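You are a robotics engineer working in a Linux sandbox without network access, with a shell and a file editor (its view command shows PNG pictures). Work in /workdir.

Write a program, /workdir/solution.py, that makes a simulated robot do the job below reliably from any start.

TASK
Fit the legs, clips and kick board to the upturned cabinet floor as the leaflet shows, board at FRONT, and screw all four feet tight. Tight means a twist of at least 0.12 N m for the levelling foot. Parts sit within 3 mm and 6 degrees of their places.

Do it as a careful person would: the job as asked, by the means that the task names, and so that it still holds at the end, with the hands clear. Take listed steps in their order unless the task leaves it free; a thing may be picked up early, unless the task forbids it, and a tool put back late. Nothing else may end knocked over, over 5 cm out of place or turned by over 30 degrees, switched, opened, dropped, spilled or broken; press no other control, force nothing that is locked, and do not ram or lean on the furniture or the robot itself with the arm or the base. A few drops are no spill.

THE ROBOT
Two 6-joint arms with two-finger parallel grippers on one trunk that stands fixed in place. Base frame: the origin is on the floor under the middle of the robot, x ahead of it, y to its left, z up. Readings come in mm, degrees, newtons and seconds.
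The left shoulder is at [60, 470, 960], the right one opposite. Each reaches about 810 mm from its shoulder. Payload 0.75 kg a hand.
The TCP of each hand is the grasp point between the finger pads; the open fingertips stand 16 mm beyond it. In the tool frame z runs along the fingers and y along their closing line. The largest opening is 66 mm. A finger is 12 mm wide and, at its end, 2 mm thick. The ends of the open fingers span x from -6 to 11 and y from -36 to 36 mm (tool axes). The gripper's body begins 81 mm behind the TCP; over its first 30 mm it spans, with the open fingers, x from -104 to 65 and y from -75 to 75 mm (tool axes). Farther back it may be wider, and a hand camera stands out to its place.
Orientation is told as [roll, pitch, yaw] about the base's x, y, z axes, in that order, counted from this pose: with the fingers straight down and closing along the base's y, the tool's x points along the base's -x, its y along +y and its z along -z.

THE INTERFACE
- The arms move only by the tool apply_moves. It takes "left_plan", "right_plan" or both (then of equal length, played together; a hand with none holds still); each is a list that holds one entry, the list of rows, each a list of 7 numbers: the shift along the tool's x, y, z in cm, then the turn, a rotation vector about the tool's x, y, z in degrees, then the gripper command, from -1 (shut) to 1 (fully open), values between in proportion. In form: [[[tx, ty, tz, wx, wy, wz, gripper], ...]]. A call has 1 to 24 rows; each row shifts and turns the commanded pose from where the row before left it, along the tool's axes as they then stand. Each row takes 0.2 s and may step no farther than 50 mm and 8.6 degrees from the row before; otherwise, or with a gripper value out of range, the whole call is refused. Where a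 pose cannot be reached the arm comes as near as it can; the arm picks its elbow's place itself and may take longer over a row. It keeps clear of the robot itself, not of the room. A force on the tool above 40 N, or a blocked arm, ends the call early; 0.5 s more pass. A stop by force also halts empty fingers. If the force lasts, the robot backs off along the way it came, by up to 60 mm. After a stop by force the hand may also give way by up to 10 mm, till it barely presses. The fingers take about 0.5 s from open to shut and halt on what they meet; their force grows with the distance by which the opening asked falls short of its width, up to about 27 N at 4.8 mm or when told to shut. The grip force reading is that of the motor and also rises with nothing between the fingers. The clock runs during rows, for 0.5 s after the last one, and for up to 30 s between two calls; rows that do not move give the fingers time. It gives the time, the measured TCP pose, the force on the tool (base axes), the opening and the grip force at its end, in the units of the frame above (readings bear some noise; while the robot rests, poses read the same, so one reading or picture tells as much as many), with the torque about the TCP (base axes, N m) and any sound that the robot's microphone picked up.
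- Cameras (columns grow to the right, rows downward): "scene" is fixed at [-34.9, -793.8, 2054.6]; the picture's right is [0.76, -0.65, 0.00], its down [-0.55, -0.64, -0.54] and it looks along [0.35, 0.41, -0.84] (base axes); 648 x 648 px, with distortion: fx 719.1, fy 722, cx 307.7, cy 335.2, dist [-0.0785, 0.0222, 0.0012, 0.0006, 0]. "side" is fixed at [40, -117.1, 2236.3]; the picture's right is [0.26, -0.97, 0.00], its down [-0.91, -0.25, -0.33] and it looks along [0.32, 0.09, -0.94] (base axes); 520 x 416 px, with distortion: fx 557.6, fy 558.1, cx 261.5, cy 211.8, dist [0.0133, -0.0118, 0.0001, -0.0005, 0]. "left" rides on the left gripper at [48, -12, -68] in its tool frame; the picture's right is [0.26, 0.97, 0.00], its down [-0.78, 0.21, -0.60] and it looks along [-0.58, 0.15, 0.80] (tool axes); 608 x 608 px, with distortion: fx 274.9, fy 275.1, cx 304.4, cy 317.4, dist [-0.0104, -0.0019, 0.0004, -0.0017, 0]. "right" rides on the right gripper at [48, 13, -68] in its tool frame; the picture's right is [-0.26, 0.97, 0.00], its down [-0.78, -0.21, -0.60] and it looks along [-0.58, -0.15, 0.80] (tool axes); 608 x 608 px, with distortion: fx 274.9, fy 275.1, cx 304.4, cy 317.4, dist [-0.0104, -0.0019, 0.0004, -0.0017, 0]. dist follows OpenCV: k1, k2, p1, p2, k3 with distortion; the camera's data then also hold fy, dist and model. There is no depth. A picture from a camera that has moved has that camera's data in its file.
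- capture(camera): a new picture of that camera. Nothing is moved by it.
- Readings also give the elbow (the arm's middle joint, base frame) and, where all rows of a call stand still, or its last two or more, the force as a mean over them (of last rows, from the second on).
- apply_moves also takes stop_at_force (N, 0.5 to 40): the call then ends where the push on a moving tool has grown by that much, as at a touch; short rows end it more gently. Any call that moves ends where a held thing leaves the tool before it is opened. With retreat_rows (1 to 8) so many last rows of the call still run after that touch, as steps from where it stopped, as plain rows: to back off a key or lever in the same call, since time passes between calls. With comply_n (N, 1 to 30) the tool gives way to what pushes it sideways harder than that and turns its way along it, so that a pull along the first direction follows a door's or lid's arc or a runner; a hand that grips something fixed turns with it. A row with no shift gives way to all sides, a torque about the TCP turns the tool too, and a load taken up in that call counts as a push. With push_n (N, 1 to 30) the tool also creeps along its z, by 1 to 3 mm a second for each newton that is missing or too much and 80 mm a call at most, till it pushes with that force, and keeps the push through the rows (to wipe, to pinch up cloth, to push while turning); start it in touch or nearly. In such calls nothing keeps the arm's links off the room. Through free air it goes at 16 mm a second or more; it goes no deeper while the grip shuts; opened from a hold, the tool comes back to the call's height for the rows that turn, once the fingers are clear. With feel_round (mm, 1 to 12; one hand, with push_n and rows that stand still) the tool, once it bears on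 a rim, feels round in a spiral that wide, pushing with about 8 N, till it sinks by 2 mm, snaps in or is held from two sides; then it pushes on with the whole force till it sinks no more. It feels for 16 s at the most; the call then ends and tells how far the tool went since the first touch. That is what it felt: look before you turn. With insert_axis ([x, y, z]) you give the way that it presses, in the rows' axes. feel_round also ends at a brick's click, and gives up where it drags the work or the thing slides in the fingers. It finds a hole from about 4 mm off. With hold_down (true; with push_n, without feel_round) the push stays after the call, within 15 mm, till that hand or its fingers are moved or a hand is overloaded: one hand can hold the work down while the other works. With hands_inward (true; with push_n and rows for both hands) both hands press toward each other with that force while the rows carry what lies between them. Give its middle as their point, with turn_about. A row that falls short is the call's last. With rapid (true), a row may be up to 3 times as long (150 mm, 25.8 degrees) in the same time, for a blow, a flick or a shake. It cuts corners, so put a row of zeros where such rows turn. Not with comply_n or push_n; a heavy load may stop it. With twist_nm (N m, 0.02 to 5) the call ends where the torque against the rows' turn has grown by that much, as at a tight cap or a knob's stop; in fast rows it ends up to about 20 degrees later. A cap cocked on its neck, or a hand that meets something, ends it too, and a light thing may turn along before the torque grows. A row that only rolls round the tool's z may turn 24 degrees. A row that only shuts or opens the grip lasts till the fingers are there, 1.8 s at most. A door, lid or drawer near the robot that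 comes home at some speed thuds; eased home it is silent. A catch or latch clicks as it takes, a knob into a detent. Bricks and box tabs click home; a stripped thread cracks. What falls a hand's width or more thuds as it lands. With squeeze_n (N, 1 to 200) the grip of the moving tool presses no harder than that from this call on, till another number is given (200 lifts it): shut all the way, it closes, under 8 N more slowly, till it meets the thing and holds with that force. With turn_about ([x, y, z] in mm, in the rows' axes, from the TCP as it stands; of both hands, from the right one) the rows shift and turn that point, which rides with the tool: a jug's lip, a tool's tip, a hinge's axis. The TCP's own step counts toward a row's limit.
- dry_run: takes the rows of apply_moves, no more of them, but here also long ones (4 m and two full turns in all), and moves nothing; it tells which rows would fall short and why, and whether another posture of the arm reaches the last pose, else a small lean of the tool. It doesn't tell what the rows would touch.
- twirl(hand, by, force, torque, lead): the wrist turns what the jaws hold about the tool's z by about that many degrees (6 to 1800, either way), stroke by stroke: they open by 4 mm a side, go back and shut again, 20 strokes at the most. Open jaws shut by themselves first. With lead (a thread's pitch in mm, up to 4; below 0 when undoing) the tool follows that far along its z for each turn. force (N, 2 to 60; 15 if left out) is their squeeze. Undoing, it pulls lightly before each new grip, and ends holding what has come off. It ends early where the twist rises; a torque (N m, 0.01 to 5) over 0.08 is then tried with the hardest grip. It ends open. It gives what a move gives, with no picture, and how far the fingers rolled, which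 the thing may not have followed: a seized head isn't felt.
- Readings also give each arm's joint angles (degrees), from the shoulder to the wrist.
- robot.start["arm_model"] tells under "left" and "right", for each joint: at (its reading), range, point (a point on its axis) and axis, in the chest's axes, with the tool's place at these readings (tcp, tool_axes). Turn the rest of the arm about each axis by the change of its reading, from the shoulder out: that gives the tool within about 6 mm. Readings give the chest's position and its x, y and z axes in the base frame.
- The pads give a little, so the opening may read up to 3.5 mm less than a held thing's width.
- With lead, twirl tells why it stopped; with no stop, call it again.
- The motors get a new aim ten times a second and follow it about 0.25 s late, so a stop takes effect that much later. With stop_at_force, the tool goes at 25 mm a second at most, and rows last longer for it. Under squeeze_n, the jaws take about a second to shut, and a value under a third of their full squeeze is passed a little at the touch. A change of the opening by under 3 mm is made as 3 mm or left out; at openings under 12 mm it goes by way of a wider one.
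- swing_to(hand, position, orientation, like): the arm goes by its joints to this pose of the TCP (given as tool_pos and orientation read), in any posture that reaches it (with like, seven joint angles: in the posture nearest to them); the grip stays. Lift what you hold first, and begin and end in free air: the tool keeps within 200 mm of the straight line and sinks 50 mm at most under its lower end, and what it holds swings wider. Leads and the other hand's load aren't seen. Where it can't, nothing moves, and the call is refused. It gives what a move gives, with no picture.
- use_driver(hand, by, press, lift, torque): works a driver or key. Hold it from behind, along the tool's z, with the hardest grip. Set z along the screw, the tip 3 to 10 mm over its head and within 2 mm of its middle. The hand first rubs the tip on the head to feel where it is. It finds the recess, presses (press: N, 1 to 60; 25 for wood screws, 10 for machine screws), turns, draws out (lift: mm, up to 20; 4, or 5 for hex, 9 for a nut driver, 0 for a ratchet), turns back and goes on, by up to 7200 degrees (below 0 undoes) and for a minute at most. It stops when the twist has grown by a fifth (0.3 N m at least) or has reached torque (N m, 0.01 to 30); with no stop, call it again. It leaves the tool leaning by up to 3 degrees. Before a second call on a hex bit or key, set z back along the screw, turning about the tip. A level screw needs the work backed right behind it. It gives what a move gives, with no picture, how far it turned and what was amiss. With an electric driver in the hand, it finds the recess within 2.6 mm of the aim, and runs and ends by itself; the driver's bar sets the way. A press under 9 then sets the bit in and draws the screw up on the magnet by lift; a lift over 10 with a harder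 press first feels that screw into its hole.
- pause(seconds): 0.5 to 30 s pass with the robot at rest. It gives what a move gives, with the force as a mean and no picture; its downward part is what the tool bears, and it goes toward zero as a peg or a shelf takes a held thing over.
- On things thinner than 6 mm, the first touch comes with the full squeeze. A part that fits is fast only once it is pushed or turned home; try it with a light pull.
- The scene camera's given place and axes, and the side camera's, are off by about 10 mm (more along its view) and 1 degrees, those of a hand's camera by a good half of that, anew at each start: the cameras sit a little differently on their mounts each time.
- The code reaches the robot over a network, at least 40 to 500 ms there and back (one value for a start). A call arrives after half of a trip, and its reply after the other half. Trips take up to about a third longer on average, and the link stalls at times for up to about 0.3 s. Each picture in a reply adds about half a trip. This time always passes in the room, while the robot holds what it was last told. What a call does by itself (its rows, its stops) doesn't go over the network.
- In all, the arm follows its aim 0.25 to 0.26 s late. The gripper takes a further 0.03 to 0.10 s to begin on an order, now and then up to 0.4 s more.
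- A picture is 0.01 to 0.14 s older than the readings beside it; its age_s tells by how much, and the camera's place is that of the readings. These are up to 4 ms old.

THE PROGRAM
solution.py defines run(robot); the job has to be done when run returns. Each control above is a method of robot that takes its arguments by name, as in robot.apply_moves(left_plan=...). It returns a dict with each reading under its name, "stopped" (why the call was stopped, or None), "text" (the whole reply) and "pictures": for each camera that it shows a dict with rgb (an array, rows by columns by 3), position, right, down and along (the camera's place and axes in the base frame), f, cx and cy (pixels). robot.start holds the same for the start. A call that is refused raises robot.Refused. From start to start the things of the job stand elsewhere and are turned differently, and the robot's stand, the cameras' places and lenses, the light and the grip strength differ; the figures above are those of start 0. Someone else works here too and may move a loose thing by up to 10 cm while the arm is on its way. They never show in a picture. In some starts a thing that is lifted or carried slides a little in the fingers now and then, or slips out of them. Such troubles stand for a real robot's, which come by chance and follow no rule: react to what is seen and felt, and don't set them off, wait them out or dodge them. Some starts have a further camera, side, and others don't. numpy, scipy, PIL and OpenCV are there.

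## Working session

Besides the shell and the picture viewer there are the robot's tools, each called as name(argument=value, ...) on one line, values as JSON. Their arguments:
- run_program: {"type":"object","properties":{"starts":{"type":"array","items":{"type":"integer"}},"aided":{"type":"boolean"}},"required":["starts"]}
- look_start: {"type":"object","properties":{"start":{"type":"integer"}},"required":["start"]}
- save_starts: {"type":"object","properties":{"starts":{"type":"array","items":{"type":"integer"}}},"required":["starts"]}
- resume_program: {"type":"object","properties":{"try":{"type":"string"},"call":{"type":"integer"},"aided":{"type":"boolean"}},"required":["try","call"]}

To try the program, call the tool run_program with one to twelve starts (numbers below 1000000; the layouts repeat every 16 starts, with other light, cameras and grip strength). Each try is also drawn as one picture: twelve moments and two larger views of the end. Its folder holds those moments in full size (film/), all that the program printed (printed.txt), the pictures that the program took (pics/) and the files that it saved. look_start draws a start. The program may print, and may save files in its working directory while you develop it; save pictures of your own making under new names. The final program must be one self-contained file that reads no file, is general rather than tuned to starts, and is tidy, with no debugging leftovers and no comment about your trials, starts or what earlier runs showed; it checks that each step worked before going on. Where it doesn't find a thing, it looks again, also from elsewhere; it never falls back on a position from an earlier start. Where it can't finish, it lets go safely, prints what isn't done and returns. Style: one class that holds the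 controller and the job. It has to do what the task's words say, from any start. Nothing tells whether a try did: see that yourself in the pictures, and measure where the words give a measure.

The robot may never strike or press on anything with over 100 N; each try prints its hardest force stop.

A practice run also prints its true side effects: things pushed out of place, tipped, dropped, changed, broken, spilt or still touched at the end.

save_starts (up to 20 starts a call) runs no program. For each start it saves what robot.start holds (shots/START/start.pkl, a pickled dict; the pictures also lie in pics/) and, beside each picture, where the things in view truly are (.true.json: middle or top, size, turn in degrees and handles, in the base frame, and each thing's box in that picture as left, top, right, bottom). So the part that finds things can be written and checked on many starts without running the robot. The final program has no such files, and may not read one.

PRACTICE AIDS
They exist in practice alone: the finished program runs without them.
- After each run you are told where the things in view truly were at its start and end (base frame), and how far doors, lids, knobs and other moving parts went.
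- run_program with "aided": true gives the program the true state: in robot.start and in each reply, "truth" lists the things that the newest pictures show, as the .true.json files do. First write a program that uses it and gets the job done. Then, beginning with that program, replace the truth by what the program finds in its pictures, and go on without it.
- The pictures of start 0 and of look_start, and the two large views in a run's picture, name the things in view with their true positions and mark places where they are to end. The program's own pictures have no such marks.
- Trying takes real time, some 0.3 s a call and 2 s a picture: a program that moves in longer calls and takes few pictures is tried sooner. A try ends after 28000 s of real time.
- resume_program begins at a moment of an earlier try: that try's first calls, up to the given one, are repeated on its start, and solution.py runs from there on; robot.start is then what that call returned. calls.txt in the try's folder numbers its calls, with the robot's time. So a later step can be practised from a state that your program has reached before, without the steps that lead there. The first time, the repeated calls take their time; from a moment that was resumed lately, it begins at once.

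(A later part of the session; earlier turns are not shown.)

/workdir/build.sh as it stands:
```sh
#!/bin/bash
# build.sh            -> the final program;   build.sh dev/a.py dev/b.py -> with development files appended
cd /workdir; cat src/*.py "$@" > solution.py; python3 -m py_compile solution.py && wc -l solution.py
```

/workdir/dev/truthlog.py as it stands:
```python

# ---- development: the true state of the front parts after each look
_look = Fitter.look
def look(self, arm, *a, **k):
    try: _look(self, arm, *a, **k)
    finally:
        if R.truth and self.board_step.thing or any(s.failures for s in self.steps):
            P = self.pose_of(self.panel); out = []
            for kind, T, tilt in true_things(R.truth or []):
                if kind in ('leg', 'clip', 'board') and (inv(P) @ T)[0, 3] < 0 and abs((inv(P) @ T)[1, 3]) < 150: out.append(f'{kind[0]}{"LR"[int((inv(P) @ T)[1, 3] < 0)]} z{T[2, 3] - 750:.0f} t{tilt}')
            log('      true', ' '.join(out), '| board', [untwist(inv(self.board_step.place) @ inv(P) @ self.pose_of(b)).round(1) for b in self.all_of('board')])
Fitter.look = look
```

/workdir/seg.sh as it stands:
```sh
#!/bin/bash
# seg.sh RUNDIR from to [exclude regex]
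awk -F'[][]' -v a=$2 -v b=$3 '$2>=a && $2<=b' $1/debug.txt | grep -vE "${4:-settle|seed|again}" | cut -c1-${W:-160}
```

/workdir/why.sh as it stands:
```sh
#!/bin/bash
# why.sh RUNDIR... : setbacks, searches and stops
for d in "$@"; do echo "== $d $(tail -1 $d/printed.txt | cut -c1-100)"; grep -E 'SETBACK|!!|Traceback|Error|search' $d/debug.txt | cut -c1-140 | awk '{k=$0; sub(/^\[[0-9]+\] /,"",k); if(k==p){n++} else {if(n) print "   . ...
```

```bash
cd /workdir; ./why.sh runs/033_start*
```

```text
== runs/033_start1001 calls 720 time 1739.8 undone [] failures 0
[243] !! stopped: stopped in row 3 (left hand): the force on the tool passed its limit at 40 N (the readings are from after the stop); the c
   ...x2
[247] !! stopped: stopped in row 2 (left hand): the force on the tool passed its limit at 40 N (the readings are from after the stop); the c
[251] !! stopped: stopped in row 3 (left hand): the force on the tool passed its limit at 40 N (the readings are from after the stop); the c
[255] !! stopped: stopped in row 7 (left hand): the force on the tool passed its limit at 40 N (the readings are from after the stop); the c
[257] !! stopped: stopped in row 5 (left hand): the force on the tool passed its limit at 40 N (the readings are from after the stop); the c
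[260] !! stopped: stopped in row 7 (left hand): the force on the tool passed its limit at 40 N (the readings are from after the stop); the c
   ...x2
[402] !! stopped: stopped in row 17 (left hand): the torque grew by the amount asked; the commanded pose is now the measured one
[408] !! stopped: stopped in row 4 (left hand): the torque grew by the amount asked; the commanded pose is now the measured one
[525] !! stopped: stopped in row 7 (right hand): the torque grew by the amount asked; the commanded pose is now the measured one
   ...x2
[615] !! stopped: stopped in row 3 (left hand): the torque grew by the amount asked; the commanded pose is now the measured one
   ...x2
[705] !! stopped: stopped in row 24 (right hand): the torque grew by the amount asked; the commanded pose is now the measured one
[710] !! stopped: stopped in row 8 (right hand): the torque grew by the amount asked; the commanded pose is now the measured one
== runs/033_start1002 calls 743 time 1871.7 undone [] failures 1
[240] SETBACK the front board does not sit right
[368] !! stopped: stopped in row 3 (left hand): the torque grew by the amount asked; the commanded pose is now the measured one
   ...x2
[500] !! stopped: stopped in row 13 (right hand): the torque grew by the amount asked; the commanded pose is now the measured one
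[534] !! stopped: stopped in row 6 (right hand): the torque grew by the amount asked; the commanded pose is now the measured one
[631] !! stopped: stopped in row 5 (left hand): the torque grew by the amount asked; the commanded pose is now the measured one
[637] !! stopped: stopped in row 3 (left hand): the torque grew by the amount asked; the commanded pose is now the measured one
[727] !! stopped: stopped in row 3 (right hand): the torque grew by the amount asked; the commanded pose is now the measured one
   ...x2
== runs/033_start1004 calls 390 time 1015.5 undone ['front left clip', 'front board', 'rear left foot', 'rear right foot',
[152] SETBACK a leg does not come down
[154] SETBACK the panel is not where it was
[155] search ['panel', 'leg']
[184] SETBACK the panel is not where it was
[185] search ['panel']
[200] search ['leg']
[355] SETBACK the front right clip does not sit right
[371] SETBACK no clip can be brought to its place
   ...x9
[387] Traceback (most recent call last):
== runs/033_start1005 calls 857 time 2246.8 undone [] failures 4
[135] SETBACK a leg does not go in
[328] SETBACK the front left clip does not sit right
[386] SETBACK the front board does not sit right
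   ...x2
[569] !! stopped: stopped in row 8 (left hand): the torque grew by the amount asked; the commanded pose is now the measured one
   ...x2
[661] !! stopped: stopped in row 6 (right hand): the torque grew by the amount asked; the commanded pose is now the measured one
   ...x2
[749] !! stopped: stopped in row 10 (left hand): the torque grew by the amount asked; the commanded pose is now the measured one
[758] !! stopped: stopped in row 3 (left hand): the torque grew by the amount asked; the commanded pose is now the measured one
[840] !! stopped: stopped in row 5 (right hand): the torque grew by the amount asked; the commanded pose is now the measured one
[847] !! stopped: stopped in row 3 (right hand): the torque grew by the amount asked; the commanded pose is now the measured one
== runs/033_start1006 calls 1082 time 3066.3 undone ['front board'] failures 6
[24] search ['board', 'leg', 'foot']
   ...x2
[28] search ['board', 'foot']
   ...x3
[35] search ['foot']
   ...x4
[365] SETBACK the front board does not sit right
   ...x3
[516] !! stopped: stopped in row 6 (left hand): the force on the tool passed its limit at 40 N (the readings are from after the stop); the c
[647] !! stopped: stopped in row 3 (left hand): the torque grew by the amount asked; the commanded pose is now the measured one
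   ...x2
[791] !! stopped: stopped in row 13 (right hand): the torque grew by the amount asked; the commanded pose is now the measured one
[807] !! stopped: stopped in row 3 (right hand): the torque grew by the amount asked; the commanded pose is now the measured one
[906] !! stopped: stopped in row 3 (left hand): the torque grew by the amount asked; the commanded pose is now the measured one
   ...x2
[997] !! stopped: stopped in row 10 (right hand): the torque grew by the amount asked; the commanded pose is now the measured one
[1003] !! stopped: stopped in row 3 (right hand): the torque grew by the amount asked; the commanded pose is now the measured one
[1035] SETBACK the front board does not sit right
   ...x2
[1076] search ['board']
[1079] Traceback (most recent call last):
KeyError: 'board'
== runs/033_start1009 calls 936 time 2206.9 undone [] failures 0
[354] !! stopped: stopped in row 12 (left hand): the torque grew by the amount asked; the commanded pose is now the measured one
[361] !! stopped: stopped in row 5 (left hand): the torque grew by the amount asked; the commanded pose is now the measured one
[412] !! right hand out of reach, approached as far as the arm can row 8 (row 8: the arm can't take that pose from this posture; short by 4.
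[415] !! right hand out of reach, approached as far as the arm can row 1 (row 1: the arm can't take that pose from this posture; short by 14
[417] !! right hand out of reach, approached as far as the arm can row 1 (row 1: the arm can't take that pose from this posture; short by 15
[425] !! right hand out of reach, approached as far as the arm can row 8 (row 8: the arm can't take that pose from this posture; short by 5.
[428] !! right hand out of reach, approached as far as the arm can row 1 (row 1: the arm can't take that pose from this posture; short by 5.
[430] !! right hand out of reach, approached as far as the arm can row 1 (row 1: the arm can't take that pose from this posture; short by 6.
[436] !! right hand out of reach, approached as far as the arm can row 5 (row 5: the arm can't take that pose from this posture; short by 29
[442] !! right hand out of reach, approached as far as the arm can row 5 (row 5: the arm can't take that pose from this posture; short by 31
[444] !! right hand out of reach, approached as far as the arm can row 4 (row 4: the arm can't take that pose from this posture; short by 19
[452] !! right hand out of reach, approached as far as the arm can row 7 (row 7: the arm can't take that pose from this posture; short by 1.
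[455] !! right hand out of reach, approached as far as the arm can row 1 (row 1: the arm can't take that pose from this posture; short by 18
   ...x2
[462] !! right hand out of reach, approached as far as the arm can row 5 (row 5: the arm can't take that pose from this posture; short by 29
[469] !! right hand out of reach, approached as far as the arm can row 7 (row 7: the arm can't take that pose from this posture; short by 1.
[472] !! right hand out of reach, approached as far as the arm can row 1 (row 1: the arm can't take that pose from this posture; short by 19
[478] !! right hand out of reach, approached as far as the arm can row 5 (row 5: the arm can't take that pose from this posture; short by 31
[486] !! right hand out of reach, approached as far as the arm can row 8 (row 8: the arm can't take that pose from this posture; short by 4.
[489] !! right hand out of reach, approached as far as the arm can row 1 (row 1: the arm can't take that pose from this posture; short by 4.
[491] !! right hand out of reach, approached as far as the arm can row 1 (row 1: the arm can't take that pose from this posture; short by 19
[497] !! right hand out of reach, approached as far as the arm can row 5 (row 5: the arm can't take that pose from this posture; short by 32
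[503] !! right hand out of reach, approached as far as the arm can row 5 (row 5: the arm can't take that pose from this posture; short by 31
[505] !! right hand out of reach, approached as far as the arm can row 4 (row 4: the arm can't take that pose from this posture; short by 17
[512] !! right hand out of reach, approached as far as the arm can row 5 (row 5: the arm can't take that pose from this posture; short by 31
[519] !! right hand out of reach, approached as far as the arm can row 8 (row 8: the arm can't take that pose from this posture; short by 4.
[522] !! right hand out of reach, approached as far as the arm can row 1 (row 1: the arm can't take that pose from this posture; short by 19
   ...x2
[531] !! right hand out of reach, approached as far as the arm can row 7 (row 7: the arm can't take that pose from this posture; short by 1.
[534] !! right hand out of reach, approached as far as the arm can row 1 (row 1: the arm can't take that pose from this posture; short by 17
[540] !! right hand out of reach, approached as far as the arm can row 5 (row 5: the arm can't take that pose from this posture; short by 30
[547] !! right hand out of reach, approached as far as the arm can row 5 (row 5: the arm can't take that pose from this posture; short by 31
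[549] !! right hand out of reach, approached as far as the arm can row 4 (row 4: the arm can't take that pose from this posture; short by 20
[558] !! right hand out of reach, approached as far as the arm can row 8 (row 8: the arm can't take that pose from this posture; short by 4.
[561] !! right hand out of reach, approached as far as the arm can row 1 (row 1: the arm can't take that pose from this posture; short by 5.
[563] !! right hand out of reach, approached as far as the arm can row 1 (row 1: the arm can't take that pose from this posture; short by 4.
[565] !! right hand out of reach, approached as far as the arm can row 1 (row 1: the arm can't take that pose from this posture; short by 19
[571] !! right hand out of reach, approached as far as the arm can row 5 (row 5: the arm can't take that pose from this posture; short by 30
[582] !! right hand out of reach, approached as far as the arm can row 8 (row 8: the arm can't take that pose from this posture; short by 4.
[585] !! right hand out of reach, approached as far as the arm can row 1 (row 1: the arm can't take that pose from this posture; short by 17
[587] !! right hand out of reach, approached as far as the arm can row 1 (row 1: the arm can't take that pose from this posture; short by 18
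[593] !! right hand out of reach, approached as far as the arm can row 7 (row 7: the arm can't take that pose from this posture; short by 3.
[596] !! right hand out of reach, approached as far as the arm can row 1 (row 1: the arm can't take that pose from this posture; short by 19
[603] !! right hand out of reach, approached as far as the arm can row 7 (row 7: the arm can't take that pose from this posture; short by 3.
[606] !! right hand out of reach, approached as far as the arm can row 1 (row 1: the arm can't take that pose from this posture; short by 20
[608] !! right hand out of reach, approached as far as the arm can row 1 (row 1: the arm can't take that pose from this posture; short by 6.
[614] !! right hand out of reach, approached as far as the arm can row 5 (row 5: the arm can't take that pose from this posture; short by 30
[622] !! right hand out of reach, approached as far as the arm can row 8 (row 8: the arm can't take that pose from this posture; short by 4.
[625] !! right hand out of reach, approached as far as the arm can row 1 (row 1: the arm can't take that pose from this posture; short by 5.
[627] !! right hand out of reach, approached as far as the arm can row 1 (row 1: the arm can't take that pose from this posture; short by 15
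[634] !! right hand out of reach, approached as far as the arm can row 8 (row 8: the arm can't take that pose from this posture; short by 4.
[637] !! right hand out of reach, approached as far as the arm can row 1 (row 1: the arm can't take that pose from this posture; short by 17
[639] !! right hand out of reach, approached as far as the arm can row 1 (row 1: the arm can't take that pose from this posture; short by 19
[645] !! right hand out of reach, approached as far as the arm can row 8 (row 8: the arm can't take that pose from this posture; short by 4.
[648] !! right hand out of reach, approached as far as the arm can row 1 (row 1: the arm can't take that pose from this posture; short by 16
[655] !! right hand out of reach, approached as far as the arm can row 8 (row 8: the arm can't take that pose from this posture; short by 4.
[658] !! right hand out of reach, approached as far as the arm can row 1 (row 1: the arm can't take that pose from this posture; short by 18
   ...x2
[667] !! right hand out of reach, approached as far as the arm can row 8 (row 8: the arm can't take that pose from this posture; short by 4.
[670] !! right hand out of reach, approached as far as the arm can row 1 (row 1: the arm can't take that pose from this posture; short by 4.
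[672] !! right hand out of reach, approached as far as the arm can row 1 (row 1: the arm can't take that pose from this posture; short by 16
[679] !! right hand out of reach, approached as far as the arm can row 8 (row 8: the arm can't take that pose from this posture; short by 4.
[682] !! right hand out of reach, approached as far as the arm can row 1 (row 1: the arm can't take that pose from this posture; short by 3.
[684] !! right hand out of reach, approached as far as the arm can row 1 (row 1: the arm can't take that pose from this posture; short by 16
[689] !! stopped: stopped in row 7 (right hand): the torque grew by the amount asked; the commanded pose is now the measured one
[697] !! right hand out of reach, approached as far as the arm can row 6 (row 6: the arm can't take that pose from this posture; short by 4.
[700] !! right hand out of reach, approached as far as the arm can row 1 (row 1: the arm can't take that pose from this posture; short by 5.
[702] !! right hand out of reach, approached as far as the arm can row 1 (row 1: the arm can't take that pose from this posture; short by 19
[709] !! stopped: stopped in row 6 (right hand): the torque grew by the amount asked; the commanded pose is now the measured one
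[820] !! stopped: stopped in row 8 (left hand): the torque grew by the amount asked; the commanded pose is now the measured one
[829] !! stopped: stopped in row 6 (left hand): the torque grew by the amount asked; the commanded pose is now the measured one
[920] !! stopped: stopped in row 4 (right hand): the torque grew by the amount asked; the commanded pose is now the measured one
   ...x2
== runs/033_start1011 calls 919 time 2291.8 undone [] failures 3
[242] SETBACK the hand is held up
[459] !! stopped: stopped in row 7 (left hand): the torque grew by the amount asked; the commanded pose is now the measured one
[469] !! stopped: stopped in row 8 (left hand): the torque grew by the amount asked; the commanded pose is now the measured one
[625] !! stopped: stopped in row 4 (right hand): the torque grew by the amount asked; the commanded pose is now the measured one
   ...x2
[733] !! stopped: stopped in row 14 (left hand): the torque grew by the amount asked; the commanded pose is now the measured one
[741] !! stopped: stopped in row 3 (left hand): the torque grew by the amount asked; the commanded pose is now the measured one
[848] !! stopped: stopped in row 6 (right hand): the torque grew by the amount asked; the commanded pose is now the measured one
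[856] !! stopped: stopped in row 5 (right hand): the torque grew by the amount asked; the commanded pose is now the measured one
[892] SETBACK the front board does not sit right
== runs/033_start1013 calls 692 time 1747.8 undone [] failures 1
[188] SETBACK the front left clip does not sit right
[351] !! stopped: stopped in row 3 (left hand): the torque grew by the amount asked; the commanded pose is now the measured one
   ...x2
[481] !! stopped: stopped in row 19 (right hand): the torque grew by the amount asked; the commanded pose is now the measured one
[496] !! stopped: stopped in row 4 (right hand): the torque grew by the amount asked; the commanded pose is now the measured one
[578] !! stopped: stopped in row 11 (left hand): the torque grew by the amount asked; the commanded pose is now the measured one
[585] !! stopped: stopped in row 3 (left hand): the torque grew by the amount asked; the commanded pose is now the measured one
[675] !! stopped: stopped in row 7 (right hand): the torque grew by the amount asked; the commanded pose is now the measured one
[682] !! stopped: stopped in row 4 (right hand): the torque grew by the amount asked; the commanded pose is now the measured one
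== runs/033_start1014 calls 715 time 1966.0 undone [] failures 0
[407] !! stopped: stopped in row 10 (left hand): the torque grew by the amount asked; the commanded pose is now the measured one
[413] !! stopped: stopped in row 3 (left hand): the torque grew by the amount asked; the commanded pose is now the measured one
[521] !! stopped: stopped in row 20 (right hand): the torque grew by the amount asked; the commanded pose is now the measured one
[527] !! stopped: stopped in row 4 (right hand): the torque grew by the amount asked; the commanded pose is now the measured one
[609] !! stopped: stopped in row 4 (left hand): the torque grew by the amount asked; the commanded pose is now the measured one
   ...x2
[699] !! stopped: stopped in row 3 (right hand): the torque grew by the amount asked; the commanded pose is now the measured one
   ...x2
== runs/033_start1015 calls 770 time 2050.4 undone [] failures 0
[275] !! stopped: stopped in row 7 (right hand): the force on the tool passed its limit at 40 N (the readings are from after the stop); the 
[277] !! stopped: stopped in row 5 (right hand): the force on the tool passed its limit at 40 N (the readings are from after the stop); the 
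[428] !! stopped: stopped in row 4 (left hand): the torque grew by the amount asked; the commanded pose is now the measured one
   ...x2
[557] !! stopped: stopped in row 7 (right hand): the torque grew by the amount asked; the commanded pose is now the measured one
[564] !! stopped: stopped in row 8 (right hand): the torque grew by the amount asked; the commanded pose is now the measured one
[651] !! stopped: stopped in row 3 (left hand): the torque grew by the amount asked; the commanded pose is now the measured one
   ...x2
[753] !! stopped: stopped in row 7 (right hand): the torque grew by the amount asked; the commanded pose is now the measured one
[760] !! stopped: stopped in row 3 (right hand): the torque grew by the amount asked; the commanded pose is now the measured one
== runs/033_start1016 calls 722 time 2019.3 undone [] failures 0
[420] !! stopped: stopped in row 10 (left hand): the torque grew by the amount asked; the commanded pose is now the measured one
[425] !! stopped: stopped in row 3 (left hand): the torque grew by the amount asked; the commanded pose is now the measured one
[518] !! stopped: stopped in row 15 (right hand): the torque grew by the amount asked; the commanded pose is now the measured one
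[530] !! stopped: stopped in row 8 (right hand): the torque grew by the amount asked; the commanded pose is now the measured one
[609] !! stopped: stopped in row 12 (left hand): the torque grew by the amount asked; the commanded pose is now the measured one
[616] !! stopped: stopped in row 3 (left hand): the torque grew by the amount asked; the commanded pose is now the measured one
[706] !! stopped: stopped in row 13 (right hand): the torque grew by the amount asked; the commanded pose is now the measured one
[712] !! stopped: stopped in row 3 (right hand): the torque grew by the amount asked; the commanded pose is now the measured one
== runs/033_start1025 calls 822 time 2219.0 undone [] failures 0
[24] search ['foot']
[408] !! stopped: stopped in row 8 (left hand): the torque grew by the amount asked; the commanded pose is now the measured one
[415] !! stopped: stopped in row 7 (left hand): the torque grew by the amount asked; the commanded pose is now the measured one
[585] !! stopped: stopped in row 7 (right hand): the torque grew by the amount asked; the commanded pose is now the measured one
   ...x2
[708] !! stopped: stopped in row 3 (left hand): the torque grew by the amount asked; the commanded pose is now the measured one
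   ...x2
[805] !! stopped: stopped in row 3 (right hand): the torque grew by the amount asked; the commanded pose is now the measured one
   ...x2
```

```bash
cd /workdir; W=150 ./seg.sh runs/033_start1013 168 200 'settle|seed|again' | grep -v '^\[[0-9]*\]   look' ; echo; W=150 ./seg.sh runs/033_start1005 305 335 | grep -v '^\[[0-9]*\]   look'; echo; W=150 ./seg.sh runs/033_start1011 215 250 'seed|again'| grep -v '^\[[0-9]*\]   look'
```

```text
[169]        in hand [   6.59   -0.02   19.47  -30.45 -167.73    2.07]
[169]    like 1.24
[169] CHECKPOINT held_front_left_clip call 169 time 386.2
[171]        in hand [   6.67    0.01   19.33  -30.55 -167.8     2.27]
[173]        in hand [   6.76    0.02   19.21  -30.58 -167.78    2.41]
[176]    pressed [ 0.87 -4.65  0.4 ] [-3.8, 4.1, 2.2]
[178]        in hand [   6.83    0.02   19.19  -30.64 -167.74    2.38]
[182]    pressed [ 0.65 -3.36  0.17] [3.5, -2.3, 5.0]
[184]    pressed [0.43 0.21 0.15] [1.6, -0.8, 12.8]
[188]    offset front left clip [-0.02 -0.53  0.68 -0.37 -1.32  4.3 ] 0.89 114
[188] SETBACK the front left clip does not sit right
[190] plan front left clip [472.06 127.85 792.58] left 1.93 tilt 15.0 z 20.82 None
[192]       true lL z22 t0 lR z22 t0 cL z42 t0 cR z42 t0 | board [array([149.5, 240. ,  -9.6,   0.1,   0.1, -93.4])]
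[192]    approach [ 0.    0.05  0.18 -0.21 -0.05  0.29] 11.74
[195]       true lL z22 t0 lR z22 t0 cL z42 t0 cR z42 t0 | board [array([149.5, 240. ,  -9.6,   0.1,   0.1, -93.4])]
[197]    width 40.0 20.9
[197] CHECKPOINT held_front_left_clip call 197 time 442.0
[198]    pressed [0.96 0.95 0.1 ] [-12.6, 10.9, 9.6]

[307]    width 39.6 32.9
[309]        in hand [   5.79   -0.01   18.01  -58.14 -160.75    5.24]
[309]       true lL z22 t0 lR z22 t0 cR z42 t0 | board [array([158.8, 238.4,  -9.8,   0.1,   0. , -85.1])]
[309]    like 1.2
[309] CHECKPOINT held_front_left_clip call 309 time 658.6
[311]        in hand [   3.51    0.23   19.83  -58.27 -163.55    4.27]
[311]       true lL z22 t0 lR z22 t0 cL z127 t1 cR z42 t0 | board [array([158.3, 238.9,  -9.8,   0.1,  -0. , -85. ])]
[313]        in hand [   3.65    0.24   19.65  -58.08 -163.3     4.29]
[313]       true lL z22 t0 lR z22 t0 cL z116 t3 cR z42 t0 | board [array([158.3, 239. ,  -9.8,   0.1,  -0. , -85. ])]
[318]    pressed [ 1.53 -3.74  0.38] [-5.1, 5.0, 1.1]
[320]        in hand [   3.79    0.25   19.54  -57.95 -163.08    4.42]
[320]       true lL z22 t0 lR z22 t0 cL z91 t2 cR z42 t0 | board [array([158.2, 238.9,  -9.8,   0.1,  -0. , -85.1])]
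[322]    pressed [ 2.14 -3.83  0.39] [-4.7, 6.3, 2.2]
[324]    pressed [ 0.19 -0.92  0.26] [7.0, -5.4, 10.1]
[328]       true lL z22 t0 lR z22 t0 cL z42 t0 cR z42 t0 | board [array([158.1, 238.7,  -9.8,   0.1,  -0. , -85. ])]
[328]    offset front left clip [-0.5   0.65  0.24 -0.01 -0.85 -7.07] 0.77 111
[328] SETBACK the front left clip does not sit right
[330] plan front left clip [454.56  97.75 792.18] left 1.97 tilt 15.0 z 20.82 None
[332]       true lL z22 t0 lR z22 t0 cL z42 t0 cR z42 t0 | board [array([149.5, 238.3,  -9.8,   0.1,  -0. , -84.7])]
[332]    approach [-0.06  0.01  0.13 -0.04 -0.   -0.08] 11.6

[215]    pressed [0.81 0.12 0.35] [-14.2, 20.7, 7.3]
[219]    offset front right clip [ 0.14  0.42  0.63 -0.19 -1.39  0.55] 0.89 101
[219] CHECKPOINT front_right_clip call 219 time 494.4
[219] plan front left clip [489.55 403.48 750.  ] left 2.22 tilt 10.0 z 20.63 None
[222]    approach [-0.44 -0.78  0.01 -0.    0.01  0.05] 8.67
[222]    settle [1.57 1.11 0.31] [0. 0. 0. 0. 0. 0.]
[225]    settle [0.63 6.33 0.14] [0. 0. 0. 0. 0. 0.]
[226]    settle [ 1.84 -0.65  0.38] [0. 0. 0. 0. 0. 0.]
[227]    settle [ 0.99 -1.12  0.15] [ 0.92 -0.1   0.32 -0.06 -0.12 -0.14]
[228]    width 39.8 32.2
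[230]        in hand [   5.72    0.02   18.43  -58.96 -160.01    5.61]
[230]    like 1.21
[230] CHECKPOINT held_front_left_clip call 230 time 517.3
[232]        in hand [   5.69    0.01   18.28  -58.85 -160.29    5.36]
[234]        in hand [   5.58    0.     18.28  -58.98 -161.69    4.38]
[234]    settle [2.6  0.86 1.23] [0. 0. 0. 0. 0. 0.]
[235]    settle [ 3.17 -1.63  0.41] [0. 0. 0. 0. 0. 0.]
[236]    settle [ 2.03 -3.14  0.13] [ 1.36 -0.81  0.82 -0.16 -0.14  0.02]
[237]    settle [1.26 0.85 0.19] [ 1.36  0.21  2.32 -0.17 -0.19 -0.01]
[238]    settle [1.22 0.34 0.17] [ 1.96  0.43  1.89 -0.19 -0.24 -0.08]
[239]    settle [1.46 0.95 0.17] [ 2.    1.04  1.72 -0.22 -0.23 -0.16]
[240]    settle [2.94 0.73 0.19] [ 1.47  0.53  1.25 -0.14 -0.23 -0.13]
[241]    settle [ 1.99 -3.23  0.58] [ 2.6  -0.42  0.88 -0.17 -0.14 -0.12]
[242]    settle [2.34 1.49 0.33] [ 3.57 -0.63  2.38 -0.24 -0.41 -0.04]
[242] SETBACK the hand is held up
[244]        in hand [   5.53    0.04   18.48  -59.1  -162.71    3.81]
[244]       true lL z22 t0 lR z22 t0 cL z120 t2 cR z42 t0 | board [array([ 45.3, 213.7,  -9.8,   0.3,   0.1, -84.7])]
[246]        in hand [   5.44    0.05   18.53  -59.12 -163.26    3.6 ]
[246]       true lL z22 t0 lR z22 t0 cL z20 t1 cR z42 t0 | board [array([ 45.3, 213.7,  -9.8,   0.3,   0.1, -84.7])]
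[246]    settle [ 2.44 12.89  0.58] [0. 0. 0. 0. 0. 0.]
[247]    settle [ 4.62 -3.7   0.85] [0. 0. 0. 0. 0. 0.]
[248]    settle [ 1.33 -0.81  0.16] [ 1.5  -1.5   1.5  -0.34 -0.26  0.02]
[249]    pressed [1.42 0.91 0.64] [2.8, -3.9, 6.0]
```

```bash
cd /workdir; rm -rf src_bak_036; cp -r src src_bak_036; ./build.sh dev/rec.py dev/wrap.py dev/truthlog.py
```

```text
2233 solution.py
```

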